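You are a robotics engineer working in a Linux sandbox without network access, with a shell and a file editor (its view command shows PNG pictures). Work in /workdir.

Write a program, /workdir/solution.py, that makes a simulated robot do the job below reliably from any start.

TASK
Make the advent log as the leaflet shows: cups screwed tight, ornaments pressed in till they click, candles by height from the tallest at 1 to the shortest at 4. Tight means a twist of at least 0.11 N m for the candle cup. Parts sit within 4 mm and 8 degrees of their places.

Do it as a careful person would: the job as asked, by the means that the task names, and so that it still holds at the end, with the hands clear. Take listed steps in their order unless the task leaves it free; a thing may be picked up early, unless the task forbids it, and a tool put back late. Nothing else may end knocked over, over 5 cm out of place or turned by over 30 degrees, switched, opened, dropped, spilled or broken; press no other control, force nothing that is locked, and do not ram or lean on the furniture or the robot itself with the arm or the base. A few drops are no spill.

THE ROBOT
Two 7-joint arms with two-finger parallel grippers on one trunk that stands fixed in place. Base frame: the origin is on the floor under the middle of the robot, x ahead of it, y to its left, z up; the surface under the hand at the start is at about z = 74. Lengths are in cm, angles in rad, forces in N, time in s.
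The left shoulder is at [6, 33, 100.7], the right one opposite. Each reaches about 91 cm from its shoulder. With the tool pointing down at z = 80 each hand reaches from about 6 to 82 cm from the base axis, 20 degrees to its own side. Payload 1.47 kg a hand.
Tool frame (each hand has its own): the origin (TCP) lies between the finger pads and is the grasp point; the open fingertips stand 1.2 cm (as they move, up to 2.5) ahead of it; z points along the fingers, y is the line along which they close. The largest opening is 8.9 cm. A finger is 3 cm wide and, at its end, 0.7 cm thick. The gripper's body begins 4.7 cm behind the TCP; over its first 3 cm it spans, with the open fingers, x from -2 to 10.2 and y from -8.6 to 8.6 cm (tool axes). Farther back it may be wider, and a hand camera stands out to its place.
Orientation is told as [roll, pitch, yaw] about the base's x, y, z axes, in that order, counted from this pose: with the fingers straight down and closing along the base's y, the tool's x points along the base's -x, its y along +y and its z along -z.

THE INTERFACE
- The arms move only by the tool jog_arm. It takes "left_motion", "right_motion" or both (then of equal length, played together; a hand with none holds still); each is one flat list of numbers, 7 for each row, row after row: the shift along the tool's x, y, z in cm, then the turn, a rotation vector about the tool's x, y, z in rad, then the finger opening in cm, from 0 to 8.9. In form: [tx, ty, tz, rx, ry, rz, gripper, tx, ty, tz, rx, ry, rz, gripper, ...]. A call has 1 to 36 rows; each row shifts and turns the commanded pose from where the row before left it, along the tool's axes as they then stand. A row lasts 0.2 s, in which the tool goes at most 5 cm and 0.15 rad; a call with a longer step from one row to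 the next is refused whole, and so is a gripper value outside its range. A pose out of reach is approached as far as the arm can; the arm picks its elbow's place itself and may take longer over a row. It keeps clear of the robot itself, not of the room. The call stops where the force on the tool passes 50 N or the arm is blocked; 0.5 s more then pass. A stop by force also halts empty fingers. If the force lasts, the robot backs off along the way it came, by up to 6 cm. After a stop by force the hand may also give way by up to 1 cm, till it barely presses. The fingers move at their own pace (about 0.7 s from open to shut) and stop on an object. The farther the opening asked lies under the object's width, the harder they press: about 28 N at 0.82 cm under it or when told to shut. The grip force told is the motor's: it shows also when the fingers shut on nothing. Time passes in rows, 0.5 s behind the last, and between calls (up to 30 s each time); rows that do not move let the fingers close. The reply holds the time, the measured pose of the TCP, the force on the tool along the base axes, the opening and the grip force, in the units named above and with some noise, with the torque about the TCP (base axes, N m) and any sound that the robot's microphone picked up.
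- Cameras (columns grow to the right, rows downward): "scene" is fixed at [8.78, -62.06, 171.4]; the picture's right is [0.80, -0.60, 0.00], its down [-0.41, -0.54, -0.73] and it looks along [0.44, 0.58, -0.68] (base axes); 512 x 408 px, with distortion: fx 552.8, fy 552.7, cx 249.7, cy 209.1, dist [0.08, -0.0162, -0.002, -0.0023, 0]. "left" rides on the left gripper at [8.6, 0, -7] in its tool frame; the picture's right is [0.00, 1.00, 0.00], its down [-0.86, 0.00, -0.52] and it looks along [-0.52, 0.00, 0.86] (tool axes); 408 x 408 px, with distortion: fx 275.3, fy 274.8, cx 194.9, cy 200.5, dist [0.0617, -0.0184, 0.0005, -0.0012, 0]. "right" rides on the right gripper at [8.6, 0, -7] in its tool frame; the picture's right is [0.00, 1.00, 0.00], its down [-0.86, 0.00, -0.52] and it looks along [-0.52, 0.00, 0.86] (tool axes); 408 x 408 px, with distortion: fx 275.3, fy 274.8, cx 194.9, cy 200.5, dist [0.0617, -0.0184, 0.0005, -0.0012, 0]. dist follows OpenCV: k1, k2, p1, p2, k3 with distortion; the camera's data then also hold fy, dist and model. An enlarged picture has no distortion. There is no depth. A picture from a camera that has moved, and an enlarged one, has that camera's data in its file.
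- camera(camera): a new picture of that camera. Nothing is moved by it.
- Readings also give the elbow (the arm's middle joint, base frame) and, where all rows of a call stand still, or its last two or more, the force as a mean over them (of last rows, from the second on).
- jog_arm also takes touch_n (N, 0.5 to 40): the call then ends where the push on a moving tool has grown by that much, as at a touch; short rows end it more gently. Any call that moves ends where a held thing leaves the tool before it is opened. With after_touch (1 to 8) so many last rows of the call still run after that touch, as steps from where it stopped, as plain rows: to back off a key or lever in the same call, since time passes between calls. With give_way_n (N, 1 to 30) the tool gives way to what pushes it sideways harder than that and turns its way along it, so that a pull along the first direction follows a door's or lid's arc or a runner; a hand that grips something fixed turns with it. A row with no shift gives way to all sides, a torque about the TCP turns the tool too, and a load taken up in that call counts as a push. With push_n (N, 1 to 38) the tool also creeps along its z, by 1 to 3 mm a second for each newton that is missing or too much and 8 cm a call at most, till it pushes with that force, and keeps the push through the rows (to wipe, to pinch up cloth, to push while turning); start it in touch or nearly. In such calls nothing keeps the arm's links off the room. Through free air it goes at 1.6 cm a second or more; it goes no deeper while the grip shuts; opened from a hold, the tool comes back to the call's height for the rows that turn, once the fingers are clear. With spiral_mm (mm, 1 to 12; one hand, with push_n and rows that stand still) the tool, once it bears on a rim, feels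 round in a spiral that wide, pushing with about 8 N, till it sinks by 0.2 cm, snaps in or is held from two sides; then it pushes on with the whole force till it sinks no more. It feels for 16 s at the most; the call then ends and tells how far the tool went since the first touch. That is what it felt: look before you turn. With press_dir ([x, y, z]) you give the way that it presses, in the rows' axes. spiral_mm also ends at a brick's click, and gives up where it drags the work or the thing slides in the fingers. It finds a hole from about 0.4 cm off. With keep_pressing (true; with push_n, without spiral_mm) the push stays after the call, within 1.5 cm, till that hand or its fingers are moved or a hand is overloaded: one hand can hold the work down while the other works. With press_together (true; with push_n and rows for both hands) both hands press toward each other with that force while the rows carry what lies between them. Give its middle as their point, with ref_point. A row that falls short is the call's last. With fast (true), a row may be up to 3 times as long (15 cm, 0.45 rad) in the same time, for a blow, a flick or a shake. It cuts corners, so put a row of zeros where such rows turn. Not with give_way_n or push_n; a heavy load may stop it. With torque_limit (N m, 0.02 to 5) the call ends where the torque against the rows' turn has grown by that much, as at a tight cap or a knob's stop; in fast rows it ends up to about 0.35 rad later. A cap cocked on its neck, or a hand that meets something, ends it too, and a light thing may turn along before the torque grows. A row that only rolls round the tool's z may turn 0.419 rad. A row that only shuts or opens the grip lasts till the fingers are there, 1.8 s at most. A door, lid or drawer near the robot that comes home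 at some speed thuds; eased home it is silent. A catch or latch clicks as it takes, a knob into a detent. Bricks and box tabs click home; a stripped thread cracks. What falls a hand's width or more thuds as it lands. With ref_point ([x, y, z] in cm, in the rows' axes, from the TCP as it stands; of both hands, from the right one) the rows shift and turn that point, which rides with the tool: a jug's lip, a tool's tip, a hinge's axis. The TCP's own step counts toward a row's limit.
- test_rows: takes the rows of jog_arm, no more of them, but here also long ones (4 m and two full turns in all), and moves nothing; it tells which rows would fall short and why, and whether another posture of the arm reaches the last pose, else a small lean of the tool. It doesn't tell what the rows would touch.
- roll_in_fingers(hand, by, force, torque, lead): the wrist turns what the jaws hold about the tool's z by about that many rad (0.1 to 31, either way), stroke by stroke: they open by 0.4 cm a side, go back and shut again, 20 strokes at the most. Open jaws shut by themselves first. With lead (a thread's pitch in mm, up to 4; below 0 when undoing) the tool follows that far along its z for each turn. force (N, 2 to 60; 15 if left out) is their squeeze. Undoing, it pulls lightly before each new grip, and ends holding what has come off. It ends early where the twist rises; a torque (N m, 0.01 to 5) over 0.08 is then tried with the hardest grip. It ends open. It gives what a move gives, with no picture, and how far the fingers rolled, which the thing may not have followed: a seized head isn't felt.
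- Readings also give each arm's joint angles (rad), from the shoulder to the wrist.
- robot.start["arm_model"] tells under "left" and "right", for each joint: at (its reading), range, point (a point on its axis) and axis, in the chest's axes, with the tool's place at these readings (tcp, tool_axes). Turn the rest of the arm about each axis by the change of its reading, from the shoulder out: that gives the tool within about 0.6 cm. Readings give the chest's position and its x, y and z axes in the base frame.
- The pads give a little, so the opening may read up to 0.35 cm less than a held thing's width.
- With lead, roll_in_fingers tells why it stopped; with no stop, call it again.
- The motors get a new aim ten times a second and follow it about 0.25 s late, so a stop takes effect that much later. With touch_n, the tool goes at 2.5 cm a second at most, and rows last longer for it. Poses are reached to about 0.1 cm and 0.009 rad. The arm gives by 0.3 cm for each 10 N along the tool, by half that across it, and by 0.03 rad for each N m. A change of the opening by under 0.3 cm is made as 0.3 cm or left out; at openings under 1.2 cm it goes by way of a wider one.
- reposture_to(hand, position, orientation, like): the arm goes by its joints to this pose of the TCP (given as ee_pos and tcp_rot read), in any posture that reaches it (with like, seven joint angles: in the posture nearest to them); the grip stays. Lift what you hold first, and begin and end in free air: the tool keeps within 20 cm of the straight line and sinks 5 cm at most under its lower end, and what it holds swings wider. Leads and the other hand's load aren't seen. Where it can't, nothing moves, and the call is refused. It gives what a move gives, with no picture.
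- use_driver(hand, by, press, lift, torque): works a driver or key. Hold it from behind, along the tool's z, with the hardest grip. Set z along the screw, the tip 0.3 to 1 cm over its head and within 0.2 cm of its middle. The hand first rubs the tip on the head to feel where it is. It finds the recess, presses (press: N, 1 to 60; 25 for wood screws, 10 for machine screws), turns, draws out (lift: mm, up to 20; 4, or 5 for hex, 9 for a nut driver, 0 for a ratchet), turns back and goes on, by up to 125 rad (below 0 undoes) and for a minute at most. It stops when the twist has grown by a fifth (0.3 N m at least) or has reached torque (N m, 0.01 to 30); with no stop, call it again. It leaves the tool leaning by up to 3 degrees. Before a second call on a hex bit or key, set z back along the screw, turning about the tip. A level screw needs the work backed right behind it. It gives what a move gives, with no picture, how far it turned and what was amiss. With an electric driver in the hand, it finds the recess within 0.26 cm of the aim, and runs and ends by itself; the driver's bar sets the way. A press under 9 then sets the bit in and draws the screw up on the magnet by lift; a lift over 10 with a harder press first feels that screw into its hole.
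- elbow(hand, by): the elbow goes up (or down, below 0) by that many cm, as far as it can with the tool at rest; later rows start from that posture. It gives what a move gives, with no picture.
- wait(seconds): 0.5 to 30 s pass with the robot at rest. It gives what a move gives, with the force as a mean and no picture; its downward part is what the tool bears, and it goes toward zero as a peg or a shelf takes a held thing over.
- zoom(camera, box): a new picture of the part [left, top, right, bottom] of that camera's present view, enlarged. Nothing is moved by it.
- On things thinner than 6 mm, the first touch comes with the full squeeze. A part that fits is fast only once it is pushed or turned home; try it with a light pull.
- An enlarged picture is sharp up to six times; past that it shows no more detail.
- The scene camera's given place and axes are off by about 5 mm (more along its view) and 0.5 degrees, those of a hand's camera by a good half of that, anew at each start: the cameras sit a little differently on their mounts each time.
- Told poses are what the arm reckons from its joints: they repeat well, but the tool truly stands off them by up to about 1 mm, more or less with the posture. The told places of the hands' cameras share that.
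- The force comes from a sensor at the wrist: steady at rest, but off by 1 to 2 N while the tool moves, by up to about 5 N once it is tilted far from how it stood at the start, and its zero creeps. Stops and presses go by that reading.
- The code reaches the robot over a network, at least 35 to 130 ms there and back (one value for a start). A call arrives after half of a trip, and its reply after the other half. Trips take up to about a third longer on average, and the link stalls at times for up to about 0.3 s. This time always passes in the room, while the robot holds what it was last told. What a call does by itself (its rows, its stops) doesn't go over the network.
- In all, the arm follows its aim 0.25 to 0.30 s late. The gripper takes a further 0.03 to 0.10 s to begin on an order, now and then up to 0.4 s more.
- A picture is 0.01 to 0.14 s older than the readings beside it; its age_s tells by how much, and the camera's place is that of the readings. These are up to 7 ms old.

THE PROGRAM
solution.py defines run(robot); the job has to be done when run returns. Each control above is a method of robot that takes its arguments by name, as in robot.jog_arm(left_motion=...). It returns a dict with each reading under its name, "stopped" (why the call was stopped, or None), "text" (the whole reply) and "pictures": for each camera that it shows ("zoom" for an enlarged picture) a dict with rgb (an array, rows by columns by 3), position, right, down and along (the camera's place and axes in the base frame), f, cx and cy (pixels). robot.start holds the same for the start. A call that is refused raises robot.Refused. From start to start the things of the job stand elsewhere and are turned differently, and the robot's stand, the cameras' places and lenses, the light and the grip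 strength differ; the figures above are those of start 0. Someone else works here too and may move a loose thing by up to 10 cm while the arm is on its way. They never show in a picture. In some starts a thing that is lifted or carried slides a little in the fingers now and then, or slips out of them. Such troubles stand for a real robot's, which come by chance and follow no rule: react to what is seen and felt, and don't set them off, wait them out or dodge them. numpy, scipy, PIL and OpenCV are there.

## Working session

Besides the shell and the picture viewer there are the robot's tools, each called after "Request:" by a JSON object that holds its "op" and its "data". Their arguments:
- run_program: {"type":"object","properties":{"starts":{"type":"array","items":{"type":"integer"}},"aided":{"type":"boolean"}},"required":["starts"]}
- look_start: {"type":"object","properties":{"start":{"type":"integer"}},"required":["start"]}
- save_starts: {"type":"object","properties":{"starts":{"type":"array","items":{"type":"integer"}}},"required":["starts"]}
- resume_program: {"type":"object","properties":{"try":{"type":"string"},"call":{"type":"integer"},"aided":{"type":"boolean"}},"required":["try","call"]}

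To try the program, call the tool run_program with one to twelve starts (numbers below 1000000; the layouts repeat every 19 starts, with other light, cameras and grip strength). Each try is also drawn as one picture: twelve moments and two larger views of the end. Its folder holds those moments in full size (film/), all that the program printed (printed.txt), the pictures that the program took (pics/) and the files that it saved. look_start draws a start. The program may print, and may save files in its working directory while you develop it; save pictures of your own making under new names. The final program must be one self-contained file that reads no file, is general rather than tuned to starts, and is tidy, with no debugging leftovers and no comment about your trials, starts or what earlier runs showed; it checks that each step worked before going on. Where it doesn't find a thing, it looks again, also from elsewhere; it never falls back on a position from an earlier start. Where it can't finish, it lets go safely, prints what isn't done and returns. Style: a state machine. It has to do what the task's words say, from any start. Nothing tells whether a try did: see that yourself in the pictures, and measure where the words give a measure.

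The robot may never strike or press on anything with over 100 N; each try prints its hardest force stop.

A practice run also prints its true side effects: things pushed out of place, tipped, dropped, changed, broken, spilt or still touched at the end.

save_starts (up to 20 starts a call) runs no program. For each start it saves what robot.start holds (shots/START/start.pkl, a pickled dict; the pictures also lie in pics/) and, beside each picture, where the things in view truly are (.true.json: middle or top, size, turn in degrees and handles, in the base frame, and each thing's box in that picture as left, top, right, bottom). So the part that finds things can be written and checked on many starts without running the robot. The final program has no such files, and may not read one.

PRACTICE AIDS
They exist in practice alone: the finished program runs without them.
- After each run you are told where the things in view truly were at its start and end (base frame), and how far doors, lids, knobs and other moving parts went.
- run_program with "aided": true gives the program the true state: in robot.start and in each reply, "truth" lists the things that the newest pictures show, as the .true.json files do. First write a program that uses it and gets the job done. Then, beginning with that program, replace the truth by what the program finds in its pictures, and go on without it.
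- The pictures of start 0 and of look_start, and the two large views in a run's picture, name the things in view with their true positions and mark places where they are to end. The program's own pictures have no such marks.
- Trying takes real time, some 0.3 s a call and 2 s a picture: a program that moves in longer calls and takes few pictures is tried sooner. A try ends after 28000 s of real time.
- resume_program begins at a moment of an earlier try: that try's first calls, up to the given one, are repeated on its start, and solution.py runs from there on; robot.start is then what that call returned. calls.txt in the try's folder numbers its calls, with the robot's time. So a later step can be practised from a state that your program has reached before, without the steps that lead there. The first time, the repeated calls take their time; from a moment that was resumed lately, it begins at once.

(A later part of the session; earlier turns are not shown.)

```bash
cd /workdir && cat src/i_job.py
```

```text
# ---------------------------------------------------------------- the job

TIGHT = 0.14
HARDEST_PUSH = 38.0
ASIDE = 0.42
MOST_TROUBLES, MOST_ROUNDS = 16, 90


class Job:
    """The state machine. Each state is a method that does one step, checks it and gives the next state."""

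    def __init__(self, robot):
        self.refused = robot.Refused
        self.bench = Bench(robot)
        self.scene = self.bench.scene
        self.troubles = self.rounds = self.surveys = 0
        self.misses = 0         # how often the part in hand has failed to go in
        self.arm = None         # the arm at work
        self.slot = None        # the slot being fastened
        self.stuck = []         # planners of the parts that cannot be taken where they lie
        self.amiss = []         # slots that did not look right at the last inspection
        self.transfer = None    # the move under way
        self.tool = None        # where the tool goes next
        self.way_out = None     # while the fingers are among things: where they are free again
        self.taken_at = None    # where the tool took the part that it holds
        self.held = None        # that part's pose in the tool's frame

    def run(self):
        state = self.survey
        while state:
            try:
                state = state()
            except (Trouble, self.refused) as trouble:
                print(f'{state.__name__}: {trouble}')
                self.troubles += 1
                state = self.recover if self.troubles < MOST_TROUBLES else self.give_up

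    # ---- finding out what to do

    def survey(self):
        bench, scene = self.bench, self.scene
        aims = np.array(SURVEY_AIMS) + SURVEY_SHIFTS[self.surveys % len(SURVEY_SHIFTS)]
        self.surveys += 1
        wholes, views = bench.look_round(*aims[0])
        close = bench.locate_log(views)
        scene.boards, scene.leaflet = find_furniture(wholes, scene.log)
        require(scene.leaflet, 'the leaflet is not to be seen')
        placed = [slot for slot in scene.slots if slot.part]
        scene.parts = [slot.part for slot in placed]
        for slot in placed:
            if not (slot.fast or bench.in_place(slot, close)):
                scene.parts.remove(slot.part)
                slot.part = None
        scene.parts += find_parts(views + close, scene, scene.missing, scene.parts)
        for aim in aims[1:]:
            if scene.missing:
                views += bench.look_round(*aim)[1]
                scene.parts += find_parts(views + close, scene, scene.missing, scene.parts)
        for part in scene.loose_parts:
            scene.take_in(part)
        return self.choose

    def choose(self):
        scene = self.scene
        slots = [slot for slot in scene.slots if not slot.done]
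        if not slots:
            return self.inspect
        self.rounds += 1
        if self.rounds > MOST_ROUNDS:
            return self.give_up
        slots = [slot for slot in slots if slot.kind.family == slots[0].kind.family]
        for self.slot in slots:
            if self.slot.part:
                return self.screw if self.slot.kind is CUP else self.press
        parts = [part for part in scene.loose_parts if any(part.kind is slot.kind for slot in slots)]
        require(parts, f'no {slots[0].kind.name} is to be seen')
        for part in parts:
            if part.tilt > 0.1 and not part.views:
                self.bench.examine(part)
        parts.sort(key=lambda part: (part.tilt < 0.1, part.kind.length))
        planners = [Planner(scene, self.bench.rooms(part), part) for part in parts]
        for level, planner in itertools.product(range(4), planners):
            self.transfer = planner.best(level)
            if self.transfer:
                return self.approach
        self.stuck = planners
        return self.nudge

    # ---- moving a part

    def approach(self):
        part, pick, take = self.transfer.part, self.transfer.pick, self.transfer.take
        self.go(pick.arm, pick.before(take), pick.opening[take])
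        pose = self.look_again(part, f'the {part.kind.name} is not where it was')
        shift = (pose(UP * part.kind.body) - part.middle) * [1, 1, 0]
        self.tool, part.pose = pick.tool(take).shifted(shift), pose
        return self.grasp if np.linalg.norm(shift) < 0.5 else self.choose

    def grasp(self):
        arm, part, holds = self.arm, self.transfer.part, self.transfer.pick.holds
        self.reach_in(self.tool)
        arm.grip(0)
        require(abs(arm.width - holds.width[self.transfer.take[0]]) < 0.45, f'the {part.kind.name} was not caught well')
        self.taken_at, self.held, self.misses = arm.pose, arm.pose.inverse() @ part.frame, 0
        self.scene.parts.remove(part)
        self.way_out = None
        came_free = arm.shift(UP * lift_of(part.kind), step=0.5, touch_n=12)
        require(arm.holding, f'the {part.kind.name} has slipped out')
        require(came_free, f'the {part.kind.name} did not come free')
        return self.carry

    def carry(self):
        transfer = self.transfer
        self.bench.travel(self.arm, transfer.place.above(transfer.put), part_balls(transfer.part.kind, self.held))
        require(self.arm.holding, f'the {transfer.part.kind.name} has slipped out')
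        self.tool = transfer.place.tool(transfer.put)
        return self.align if transfer.goal.pose.axis[2] > 0.99 else self.lower

    def align(self):
        """Measures how the part sits in the fingers, and aims it at its goal."""
        arm, goal, kind = self.arm, self.transfer.goal, self.transfer.part.kind
        on_log = self.scene.log.inverse() @ goal.pose
        pose = self.bench.measure_held(arm, Part(kind, arm.pose @ self.held))
        self.held, goal.pose = arm.pose.inverse() @ pose, self.scene.log @ on_log if goal.depth else goal.pose
        twist = np.cross(pose.axis, UP)
        if kind is STAR and goal.slot:
            twist += UP * askew_by(pose, goal.pose)
        self.tool = arm.pose.turned(twist, pose.p).shifted(goal.pose.p - pose.p)
        require(line_posture(arm, self.bench.room(arm), arm.q, self.tool, padded_hand(arm.width)) is not None,
                f'the {kind.name} sits too badly in the fingers')
        return self.lower

    def lower(self):
        """Sets the part down. Where it meets the rim of its hole, stud or cup, it is tried a little to each side.

        If the hand is pushed aside instead, the part has tipped in the fingers and has to be measured anew."""
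        arm, goal, kind, clicks = self.arm, self.transfer.goal, self.transfer.part.kind, self.arm.clicks
        sides = (0.2 + 0.12 * self.misses) * turn(np.outer(SPINS[2 * self.misses % 4::4], UP))[:, :, 0]
        for side in [np.zeros(3), *sides]:
            tool = self.tool.shifted(side)
            arm.move(tool.shifted(UP * (goal.depth + 0.5)), step=1.0)
            short = self.ease_in(tool) if goal.depth else self.set_down(tool)
            require(arm.holding, f'the {kind.name} has slipped out')
            aside = np.linalg.norm((arm.pose.p - tool.p)[:2])
            if short < {PEG_ENTRY: 0.14, 0: 1.5}.get(goal.depth, 0.25) and aside < ASIDE:
                if goal.slot:
                    goal.slot.fast = arm.clicks > clicks
                return self.release
            arm.shift(UP * (tool.p[2] + goal.depth + 0.5 - arm.aim.p[2]), step=0.5)
            if aside > 0.6 * ASIDE:
                break
        self.misses += 1
        require(self.misses < 3, f'the {kind.name} does not go down')
        arm.shift(UP * (lift_of(kind) - goal.depth - 0.5), step=1.0)
        return self.align if goal.depth else self.lower

    def release(self):
        arm, transfer, part = self.arm, self.transfer, self.transfer.part
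        part.pose, part.views = self.scene.resting(part.kind, arm.pose @ self.held, transfer.goal.depth), []
        if transfer.goal.slot and transfer.goal.slot.fast:
            part.pose = part.pose.shifted(UP * (part.kind.loose - PEG_LENGTH))
            transfer.goal.slot.part = part
        self.scene.parts.append(part)
        self.way_out = way_back(arm, self.bench.room(arm), transfer.place.opening[transfer.put])
        self.let_go(transfer.place.opening[transfer.put])
        if part.tilt < 0.1:
            part.pose = self.look_again(part, f'the {part.kind.name} did not stay where it was put')
            self.scene.take_in(part)
        self.transfer = None
        return self.choose

    def nudge(self):
        """Pushes a part that cannot be taken to where there is more room."""
        nudge = next(filter(None, map(best_nudge, self.stuck)), None)
        require(nudge, f'no way to take the {self.stuck[0].kind.name}')
        self.go(nudge.arm, nudge.q, 0)
        self.reach_in(nudge.tool)
        self.arm.shift(nudge.stroke, step=0.3, touch_n=5)
        self.arm.shift(-0.5 * unit(nudge.stroke))
        self.way_out = self.arm.aim.shifted(UP * ABOVE)
        self.let_go(0)
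        self.troubles += 1
        return self.survey

    # ---- fastening

    def screw(self):
        """Turns the cup down its stud in long strokes, and tightens it with a short one."""
        cup, opening = self.slot.part, 4.0
        point = self.scene.seat(self.slot).p + UP * (CUP_RIM - 1.3)
        options = [(strain[run].mean() - len(run) / 6, arm, poses[run[0]], q[run[0]], 0.1 * (len(run) - 1))
                   for arm, room in self.bench.rooms(cup).items()
                   for poses, q, strain in from_above(arm, room, point, opening, (0, 5, 10, 15, 20))
                   if len(run := longest_run(np.isfinite(strain))) > 8]
        require(options, f'no room to turn {self.slot.name}')
        _, arm, first, q, stroke = min(options, key=lambda option: option[0])
        first = first.shifted(self.come_over(arm, q, opening))
        self.reach_in(first)
        turned, seated = 0.0, False
        while not self.slot.fast:
            require(turned < 1.6 * 2 * np.pi * THREAD_LENGTH / THREAD_LEAD, f'{self.slot.name} does not get tight')
            arm.move(first)
            slack = arm.torque[2]
            arm.grip(0)
            require(abs(arm.width - 2.9) < 0.3, f'{self.slot.name} was not caught well')
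            seated = seated or not arm.twist(stroke, lead=THREAD_LEAD, torque_limit=0.06)
            if seated and clockwise(first, arm.pose) < stroke - 0.6:
                missing = TIGHT + 0.02 - np.clip(slack - arm.torque[2], 0, 0.1)
                seated = not arm.twist(0.6, step=0.04, torque_limit=float(missing))
                arm.rest(3)
                self.slot.fast = slack - arm.torque[2] > TIGHT
            turned += max(clockwise(first, arm.pose), 0.5)
            arm.grip(opening)
            if not self.slot.fast:
                arm.twist(-clockwise(first, arm.aim))
        cup.pose = self.scene.seat(self.slot)
        self.way_out = arm.aim.shifted(-ABOVE * arm.aim.axis)
        self.let_go(opening)
        return self.choose

    def press(self):
        """Pushes on the ornament with shut fingers till it clicks, holding them plumb against the arm's give.

        The ridge of the star's top point has to lie across both fingers, or it wedges in between them."""
        part, ridged = self.slot.part, self.slot.kind is STAR
        top = self.scene.seat(self.slot).p + UP * part.kind.length
        options = [(strain[k] + 0.3 * np.abs(q[k] - arm.q).max() + (arm is not self.arm)
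                    + 10 * ridged * (poses[k].R[:, 0] @ part.pose.R[:, 1]) ** 2, arm, poses[k], q[k])
                   for arm, room in self.bench.rooms(part).items()
                   for poses, q, strain in from_above(arm, room, top, 0, (0, 4, 8, 13, 17), about_own_axis=ridged)
                   for k in np.flatnonzero(np.isfinite(strain))]
        require(options, f'no room to press the {self.slot.name}')
        _, arm, pose, q = min(options, key=lambda option: option[0])
        self.come_over(arm, q, 0)
        self.way_out = pose.shifted(-ABOVE * pose.axis)
        arm.move(pose.shifted(UP * (PEG_LENGTH - part.kind.loose + 0.7)))
        slack, clicks, drift = arm.force, arm.clicks, np.zeros(3)
        arm.move(pose.shifted(-0.2 * UP), step=0.15, touch_n=3)
        for _ in range(18):
            off, push = pose.p - arm.pose.p, (arm.force - slack)[2]
            if arm.clicks > clicks or push > HARDEST_PUSH or np.linalg.norm(off[:2]) > 0.6 or off[2] > 0.3:
                break
            drift += 0.4 * off * [1, 1, 0]
            if not arm.shift(drift + 0.6 * off * [1, 1, 0] - 0.25 * UP):
                break
        self.slot.full_pushes += push > 0.8 * HARDEST_PUSH and abs(off[2]) < 0.2
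        self.slot.fast = arm.clicks > clicks or self.slot.full_pushes > 1
        arm.move(pose.shifted(UP * (PEG_LENGTH - part.kind.loose + 0.2)), step=0.5)
        self.let_go(0)
        require(self.slot.fast, f'the {self.slot.name} did not click')
        part.pose = part.pose.shifted(UP * (top[2] - part.kind.length - part.pose.p[2]))
        return self.choose

    # ---- the end, and what to do when a step fails

    def inspect(self):
        """A last look at the log from four sides."""
        bench, scene = self.bench, self.scene
        views = bench.look_at_log(scene.log.p + UP * 5)
        log, sightings = fit_log(views, scene.log, 0.6)
        require(sightings >= 3, 'the log is not where it was')
        scene.move_log(log)
        self.amiss = [slot for slot in scene.slots if not bench.in_place(slot, views, leeway=1.75)]
        require(all(slot.fast for slot in self.amiss), 'a candle is not in its place')
        for arm in bench.arms:
            bench.park(arm)
        return self.finish

    def recover(self):
        """Puts back what is held and draws the hand away, for a new look at everything."""
        arm = self.arm
        if self.held and arm.holding:
            pick, take = self.transfer.pick, self.transfer.take
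            arm.shift(UP * lift_of(pick.kind), touch_n=12)
            try:
                self.bench.travel(arm, pick.above(take), part_balls(pick.kind, self.held))
                arm.move(self.taken_at.shifted(UP * 1.8), step=0.5, touch_n=4)
                self.ease_in(self.taken_at)
            except Trouble as trouble:
                print(f'recover: {trouble}')
                arm.shift(UP * (TABLE + 2 - arm.aim.p[2]), step=0.4, touch_n=4)
            self.way_out = way_back(arm, self.bench.room(arm), arm.width + 0.8)
        if self.way_out:
            self.let_go(arm.width + 0.8 if arm.holding else arm.opening)
        if self.transfer:
            self.bench.shunned += [self.transfer.pick.tool(self.transfer.take),
                                   self.transfer.place.tool(self.transfer.put)]
        self.held = self.transfer = None
        return self.survey

    def give_up(self):
        try:
            self.recover()
            for arm in self.bench.arms:
                self.bench.park(arm)
        except (Trouble, self.refused) as trouble:
            print(f'give_up: {trouble}')
        return self.finish

    def finish(self):
        left = [slot.name for slot in self.scene.slots if not slot.done or slot in self.amiss]
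        print('Not done: ' + ', '.join(left) if left else 'The advent log is made.')
        return None

    # ---- what several states do alike

    def go(self, arm, q, opening):
        self.arm = arm
        self.bench.free(arm)
        arm.grip(opening)
        self.bench.travel(arm, q)

    def come_over(self, arm, q, opening):
        """Goes to the part that is to be fastened; gives how far off its seat it is seen."""
        otherwise = f'the {self.slot.name} is not in its place'
        self.go(arm, q, opening)
        pose = self.look_again(self.slot.part, otherwise)
        require(self.scene.fits(self.slot, pose, leeway=1.25), otherwise)
        return (pose.p - self.scene.seat(self.slot).p) * [1, 1, 0]

    def look_again(self, part, otherwise):
        pose = self.bench.confirm(part, [self.bench.close_up(self.arm, part.middle, part.kind.length + 5)])
        require(pose, otherwise)
        return pose

    def reach_in(self, tool):
        arm, self.way_out = self.arm, self.arm.aim
        untouched = arm.move(tool, step=0.5, touch_n=6)
        require(np.linalg.norm(arm.pose.p - tool.p) < 0.35, 'the fingers did not get to their place')
        if not untouched:
            arm.shift(-0.15 * tool.axis)

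    def set_down(self, tool):
        """Lowers what is held till it touches; gives how far above that pose this was."""
        self.arm.move(tool.shifted(-0.4 * UP), step=0.15, touch_n=3)
        return self.arm.pose.p[2] - tool.p[2]

    def ease_in(self, tool):
        """Lowers what is held to that pose, giving way sideways, and pushes the harder the farther it has sunk.

        Gives how far above the pose it has come to a stop."""
        arm, clicks = self.arm, self.arm.clicks
        arm.rest(3)
        slack = arm.force
        arm.move(tool, step=0.15, touch_n=2.5)
        touched = arm.pose.p[2]
        for _ in range(25):
            load, sunk = arm.force - slack, touched - arm.pose.p[2]
            if arm.pose.p[2] - tool.p[2] < 0.06 or load[2] > min(7.5 + 10 * sunk, 12) or arm.clicks > clicks:
                break
            if np.linalg.norm((arm.pose.p - tool.p)[:2]) > ASIDE or not arm.shift(0.04 * load * [1, 1, 0] - 0.12 * UP):
                break
        short = 0.0 if arm.clicks > clicks else arm.pose.p[2] - tool.p[2]
        if (arm.force - slack)[2] > 2:
            arm.move(arm.pose)
        return short

    def let_go(self, opening):
        way_out, self.way_out, self.held = self.way_out, None, None
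        self.arm.grip(opening)
        require(self.arm.move(way_out, step=1.0), 'the hand did not get clear')


def clockwise(first, pose):
    """How far the tool has turned from its first pose, seen from above."""
    return (yaw_of(first) - yaw_of(pose) + 0.3) % (2 * np.pi) - 0.3


def run(robot):
    Job(robot).run()
```

```bash
cd /workdir && cat src/h_bench.py; cat sh.sh; grep -n '!!' runs/023_start269/dbg.txt
```

```text
# ---------------------------------------------------------------- the two arms at the table

class Trouble(Exception):
    """A step did not go as planned."""


def require(condition, otherwise):
    if not condition:
        raise Trouble(otherwise)


# Whatever stands on the table keeps within these.
UNSEEN = [Solid(flat(70, 0, TABLE), (26, 56, 13.5)), *stand_solids(flat(74, 0, TABLE), 45)]
SURVEY_AIMS = ((63, 25), (46, 20), (66, 8))
SURVEY_SHIFTS = ((0, 0), (-4, -4), (2, -7), (-7, 2))
SURVEY_LOOKS = ((42, 30, 62), (40, 115, 70), (36, 190, 72))
LOG_LOOKS = ((30, 55, 50), (30, 125, 62))


class Bench:
    """The arms and what they know of the table: looking and moving about."""

    def __init__(self, robot):
        self.refused, self.scene = robot.Refused, Scene()
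        self.arms, self.shunned = [Arm(robot, hand) for hand in HANDS], []

    def other(self, arm):
        return self.arms[arm is self.arms[0]]

    def room(self, arm, without=None, wary=False):
        unseen = UNSEEN if wary or not self.scene.leaflet else []
        return Room(self.scene.solids(without) + unseen, self.other(arm).balls)

    def rooms(self, without=None):
        """The room that each arm has while the other is parked."""
        return {arm: Room(self.scene.solids(without), self.other(arm).balls_at(self.other(arm).home), self.shunned)
                for arm in self.arms}

    def try_travel(self, arm, q, load=None, wary=False):
        """Goes to a posture, by another way if the robot refuses a leg; False if there is no way."""
        barred, arrived = [], np.abs(q - arm.q).max() < 0.01
        while not arrived and len(barred) < 8:
            way = find_way(arm, self.room(arm, wary=wary), arm.q, q, padded_hand(arm.width, load), barred)
            if way is None:
                break
            for stop in way:
                try:
                    require(arm.take_posture(stop), f'the {arm.hand} arm was stopped on its way or lost its load')
                except self.refused:
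                    barred.append([arm.q, stop])
                    break
            else:
                arrived = True
        return arrived

    def travel(self, arm, q, load=None):
        require(self.try_travel(arm, q, load), f'no free way for the {arm.hand} arm')

    def look_from(self, arm, choices, wary=False):
        """Goes to the first of the postures that it can get to, and takes the fingers out of the camera's view."""
        require(any(self.try_travel(arm, q, wary=wary) for q in choices), f'no place for the {arm.hand} camera')
        if arm.opening < OPEN:
            arm.grip(OPEN)

    def park(self, arm):
        self.travel(arm, arm.home)

    def free(self, arm):
        """Gets the other arm out of this one's way."""
        self.park(self.other(arm))

    def view(self, arm, box):
        return View(arm.picture(box), arm.camera, np.vstack([arm.balls for arm in self.arms]))

    def close_up(self, arm, point, size):
        box = arm.box_round(point, size)
        require(box, f'the {arm.hand} camera does not point at the work')
        return self.view(arm, box)

    def face(self, arm, part, views, held=False):
        """Brings the arm to where its camera sees what the views so far do not tell of the part."""
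        points = [*part.pose(np.outer((0, 0.5, 1.2), UP))] * held + [part.middle]
        self.look_from(arm, viewpoints(arm, self.room(arm), self.room(arm, part), points,
                                       [view.pose.p for view in views], held))

    def read(self, view, part, held=False):
        """Makes a view ready for measuring one part."""
        read_colours(view, self.scene, part.middle, held)
        for other in self.scene.parts:
            if other is not part and view.shows(other.middle, other.kind.length):
                explain_away(other, view, None if may_hide(other, part, view.pose.p) else part)
        return view

    def look_round(self, x, y):
        """Whole pictures and enlarged quarters of the table round (x, y), from three places on each side."""
        wholes, quarters = [], []
        for arm in self.arms:
            self.free(arm)
            half = arm.lens['rgb'].shape[0] // 2
            for look in SURVEY_LOOKS:
                self.look_from(arm, [arm.posture_for((x, y * arm.side, TABLE), look)], wary=True)
                wholes.append(self.view(arm, (0, 0, 2 * half, 2 * half)))
                quarters += [self.view(arm, (*corner, *(corner + half))) for corner in grid((0, half), (0, half))]
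            if arm.camera.white is None:
                arm.camera.balance([view.rgb for view in wholes if view.camera is arm.camera])
        return wholes, quarters

    def look_at_log(self, point):
        """Close views of the log from two places on each side."""
        views = []
        for arm in self.arms[::-1]:
            self.free(arm)
            for look in LOG_LOOKS:
                self.look_from(arm, [arm.posture_for(point, look)], wary=True)
                views.append(self.close_up(arm, point, 2.4 * LOG_RADIUS + 1.5 * (point[2] - LOG_TOP)))
        return views

    def locate_log(self, views):
        """Finds the log and looks at it closely; the first time, its marks also tell how the cameras sit."""
        known, guesses = self.scene.log, find_log(views)
        require(guesses, 'the log is not to be seen')
        close = self.look_at_log(guesses[0].p + UP * 5 * bool(known))
        log = max([known] * bool(known) + guesses, key=lambda log: sum(len(sight_marks(v, log, 1.2)) for v in close))
        log, sightings = fit_log(views + close, log, play=0.0 if known else 0.3)
        require(sightings >= (6 if known else 20), 'the marks on the log are not clear')
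        self.scene.move_log(log)
        return close

    def measure_held(self, arm, part):
        """Measures a part in the fingers and the log under it, with the cameras of both hands; gives its pose."""
        watcher, wide, close = self.other(arm), [], []
        over_log = self.scene.floor_under(part.pose.p) == LOG_TOP
        for eye in (arm, *[watcher] * 4):
            if eye is watcher:
                self.face(watcher, part, close, held=True)
            close.append(self.close_up(eye, part.pose(UP * part.kind.length / 2), part.kind.length + 5))
            wide.append(self.close_up(eye, part.pose.p - 2 * UP, 3 * LOG_RADIUS))
            close[-1].camera = wide[-1].camera = replace(eye.camera)
            mask_finger(self.read(close[-1], part, held=True), arm.pose, arm.width)
            if len(close) > 2:
                log, sightings = fit_log(wide, self.scene.log, 0.5, 0.08) if over_log else (self.scene.log, np.inf)
                seen, pose = fit_held(part.kind, part.pose, close, arm.pose)
                if sightings > 2 and convincing(seen, 3.0) and np.linalg.norm(pose.p - part.pose.p) < 0.2:
                    break
        require(sightings >= 2, 'the log is not where it was')
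        require(convincing(seen, 3.0, share=0.4), f'the {part.kind.name} is not to be made out in the fingers')
        self.scene.move_log(log)
        self.park(watcher)
        return pose

    def confirm(self, part, views):
        """The pose in which the views show the part, near the one it should have; None if they do not show it."""
        for view in views:
            self.read(view, part)
        upright = part.tilt < 0.1
        pose = fit_part(part.kind, part.pose, views + part.views, self.scene, UPRIGHT if upright else FREE)
        return pose if convincing(support(views, part.kind, pose, self.scene), share=0.3) else None

    def in_place(self, slot, views, leeway=1.0):
        pose = self.confirm(slot.part, views)
        return pose and self.scene.fits(slot, pose, leeway)

    def examine(self, part):
        """Looks closely at a part from two sides, and from more if its pose is not yet clear."""
        arm, views = self.arms[int(part.middle[1] < 0)], []
        self.free(arm)
        for _ in range(4):
            self.face(arm, part, views)
            views.append(self.read(self.close_up(arm, part.middle, part.kind.length + 7), part))
            if len(views) > 1:
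                seen, pose = best_pose(part.kind, [part.pose], views, self.scene)
                if convincing(seen, 4.0, share=0.72):
                    break
        require(convincing(seen, 4.0, share=0.4), f'the {part.kind.name} is not where it was')
        part.pose, part.views = pose, views
#!/bin/bash
# sh.sh RUN START PATTERN BEFORE AFTER [WIDTH]
awk -v p="$3" '{a[NR]=$0} $0~p && !f{f=NR} END{for(i=f-'$4';i<=f+'$5';i++) print a[i]}' runs/$1_start$2/dbg.txt | sed 's/^      //; s/ Tz [-0-9.]*//; s/stopped in row \([0-9]*\) ([a-z]*)/r\1/; s/(.q., array(//' | cut -c1-${6:-170}
207:  !! approach Trouble('the left arm was stopped on its way or lost its load')
530:  !! align Trouble('the cone sits too badly in the fingers')
```

```bash
cd /workdir && sed -n 185,222p runs/023_start269/dbg.txt | cut -c1-260; ls runs/023_start269 | head -30; cat runs/023_start269/printed.txt | head -30
```

```text
      #193 297 jog l  [54.46, -1.01, 82.41] [   0.    0. -138.] F [-0.2, 0.2, 0.0] Tz -0.03 w 2.84   
      #194 298 jog l  [54.45, -1.0, 82.41] [   0.    0. -138.] F [-0.3, 0.0, 0.0] Tz 0.0 w 3.96   
      #195 300 jog l  [54.5, -1.0, 82.45] [  0.  -0. -54.] F [-0.3, 0.5, -0.1] Tz -0.02 w 3.96   
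      #196 301 jog l  [54.54, -1.1, 82.3] [ -0.  -0. -55.] F [-0.2, 0.3, -0.2] Tz 0.0 w 3.96   
      #197 302 jog l  [54.53, -1.1, 82.39] [ -0.  -0. -55.] F [-0.2, 0.4, -0.1] Tz 0.0 w 2.92   
      #198 304 jog l {'torque_limit': 0.16} [54.52, -1.11, 82.38] [ -0.  -0. -62.] F [0.3, 0.4, 0.0] Tz -0.1 w 2.92  stopped in row 4 (left): TORQUE 
      #199 305 jog l  [54.52, -1.11, 82.38] [ -0.  -0. -62.] F [0.2, 0.1, 0.1] Tz -0.11 w 2.92   
      #200 306 jog l  [54.51, -1.12, 82.38] [ -0.  -0. -62.] F [0.0, 0.1, -0.1] Tz 0.0 w 4.0   
      #201 307 jog l  [54.52, -1.12, 82.38] [ -0.  -0. -54.] F [0.2, 0.3, 0.4] Tz 0.0 w 4.0   
      #202 308 jog l  [54.53, -1.1, 82.38] [ -0.  -0. -54.] F [0.2, 0.3, 0.3] Tz 0.0 w 4.0   
      #203 308 jog l  [54.53, -1.1, 82.39] [ -0.  -0. -54.] F [0.3, 0.4, 0.4] Tz -0.01 w 2.84   
      #204 310 jog l {'torque_limit': 0.15} [54.53, -1.1, 82.38] [ -0.  -0. -56.] F [-0.1, 0.2, 0.1] Tz -0.18 w 2.84  stopped in row 3 (left): TORQUE 
      #205 311 jog l  [54.53, -1.1, 82.38] [ -0.  -0. -56.] F [-0.2, 0.5, 0.2] Tz -0.17 w 2.84   
      #206 312 jog l  [54.53, -1.1, 82.38] [ -0.  -0. -56.] F [-0.2, 0.3, 0.2] Tz -0.01 w 4.04   
      #207 312 jog l  [54.53, -1.1, 82.38] [ -0.  -0. -56.] F [-0.1, 0.4, 0.1] Tz 0.0 w 4.04   
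      #208 314 jog l  [54.51, -1.12, 86.41] [ -0.  -0. -56.] F [0.0, 0.1, -0.3] Tz -0.01 w 4.04   
CHOOSE t=314 cpu=27
  PLAN cup [57. 30. 75.] 87 left -> up [40. 20. 74.] lean 45 w 2.9 hold [1.82 0.   3.53] cost 5.1 = 3.2 0.8 1.0
APPROACH t=314 cpu=30
      #209 318 rep r  [36.04, -32.93, 105.43] [  0. -24.  20.] F [0.3, 0.3, 0.1] Tz -0.01 w 8.88 ('q', array([-0.16, -0.96,  0.02,  2.65,  0.24,  1.09,  2.58]))  
      #210 319 jog l  [54.5, -1.11, 86.38] [ -0.  -0. -56.] F [0.1, 0.2, -0.3] Tz -0.01 w 4.44   
      #211 322 rep l  [56.31, 34.82, 82.62] [ -4. -40. -79.] F [0.2, -2.6, -1.9] Tz 0.0 w 4.44 ('q', array([-0.28,  0.43, -0.01,  1.99,  0.81,  1.06,  0.92])) stopped (left): the arm was blocked 
  !! approach Trouble('the left arm was stopped on its way or lost its load')
RECOVER t=322 cpu=30
SURVEY t=322 cpu=30
      #212 323 rep r  [36.06, -32.92, 105.42] [  0. -24.  20.] F [0.3, 0.5, 0.1] Tz -0.02 w 8.88 ('q', array([-0.16, -0.96,  0.02,  2.65,  0.24,  1.09,  2.58]))  
      #213 326 rep l  [49.03, 26.78, 103.68] [  0.   3. -30.] F [-0.1, 0.1, -0.1] Tz -0.01 w 4.44 ('q', array([ 0.11, -0.11,  0.04,  1.95, -0.02,  1.35,  2.77]))  
      #214 327 jog l  [49.04, 26.78, 103.67] [  0.   3. -30.] F [-0.1, 0.0, 0.0] Tz -0.01 w 8.88   
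      #220 330 rep l  [61.84, 26.95, 103.08] [  -0.   11. -115.] F [-0.6, 0.5, 0.7] Tz -0.04 w 8.88 ('q', array([ 0.18,  0.24, -0.  ,  1.57, -0.2 ,  1.28,  1.37]))  
      #226 332 rep l  [63.28, 20.22, 99.5] [ -0.  13. 170.] F [-0.5, 0.4, 0.0] Tz -0.02 w 8.88 ('q', array([ 0.2 ,  0.21,  0.03,  1.77, -0.02,  0.93,  0.06]))  
      #232 337 rep l  [36.01, 32.88, 105.38] [  0. -24. -20.] F [-0.7, 0.5, -0.2] Tz -0.02 w 8.88 ('q', array([-0.16, -0.97,  0.03,  2.66,  0.24,  1.09,  2.58]))  
      #233 338 rep r  [49.12, -26.7, 103.65] [ 0.  3. 30.] F [0.5, 0.5, 0.2] Tz 0.01 w 8.88 ('q', array([ 0.13, -0.1 ,  0.02,  1.94, -0.02,  1.36,  2.78]))  
      #239 341 rep r  [61.83, -27.02, 103.1] [  0.  11. 115.] F [0.2, 0.6, 0.3] Tz -0.02 w 8.88 ('q', array([ 0.12,  0.24,  0.07,  1.57, -0.21,  1.29,  1.38]))  
      #245 344 rep r  [63.31, -20.28, 99.49] [   0.   13. -170.] F [0.2, 0.4, 0.3] Tz -0.01 w 8.88 ('q', array([ 0.18,  0.21,  0.05,  1.77, -0.03,  0.93,  0.07]))  
      #251 346 rep l  [36.03, 32.9, 105.41] [  0. -24. -20.] F [-0.8, 0.3, -0.4] Tz -0.01 w 8.88 ('q', array([-0.16, -0.97,  0.03,  2.65,  0.24,  1.09,  2.58]))  
      #252 349 rep r  [53.51, -13.86, 100.86] [-0. -9. 55.] F [0.5, 0.4, 0.2] Tz 0.01 w 8.88 ('q', array([0.35, 0.02, 0.  , 1.93, 0.1 , 1.07, 2.49]))  
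      #254 351 rep r  [62.57, -10.72, 102.58] [ -0.   3. 125.] F [0.4, 0.5, 0.2] Tz -0.01 w 8.88 ('q', array([ 0.39,  0.46,  0.01,  1.26, -0.06,  1.41,  1.37]))  
      #256 354 rep r  [36.04, -32.96, 105.35] [  0. -24.  20.] F [0.6, 0.3, 0.1] Tz 0.0 w 8.88 ('q', array([-0.13, -0.96,  0.  ,  2.65,  0.21,  1.09,  2.6 ]))  
calls.txt
d001.pkl
d001_examine_cup.jpg
d002.pkl
d002_examine_cup.jpg
d003.pkl
d003_confirm_cup.jpg
d004.pkl
d004_inhand_cup.jpg
d005.pkl
d005_confirm_cup.jpg
d006.pkl
d006_confirm_cup.jpg
d007.pkl
d007_confirm_cup.jpg
d008.pkl
d008_inhand_cup.jpg
d009.pkl
d009_confirm_cup.jpg
d010.pkl
d010_confirm_cup.jpg
d011.pkl
d011_examine_cup.jpg
d012.pkl
d012_examine_cup.jpg
d013.pkl
d013_confirm_cup.jpg
d014.pkl
d014_inhand_cup.jpg
d015.pkl
approach: the left arm was stopped on its way or lost its load
align: the cone sits too badly in the fingers
The advent log is made.
t 1432 cpu 131
```

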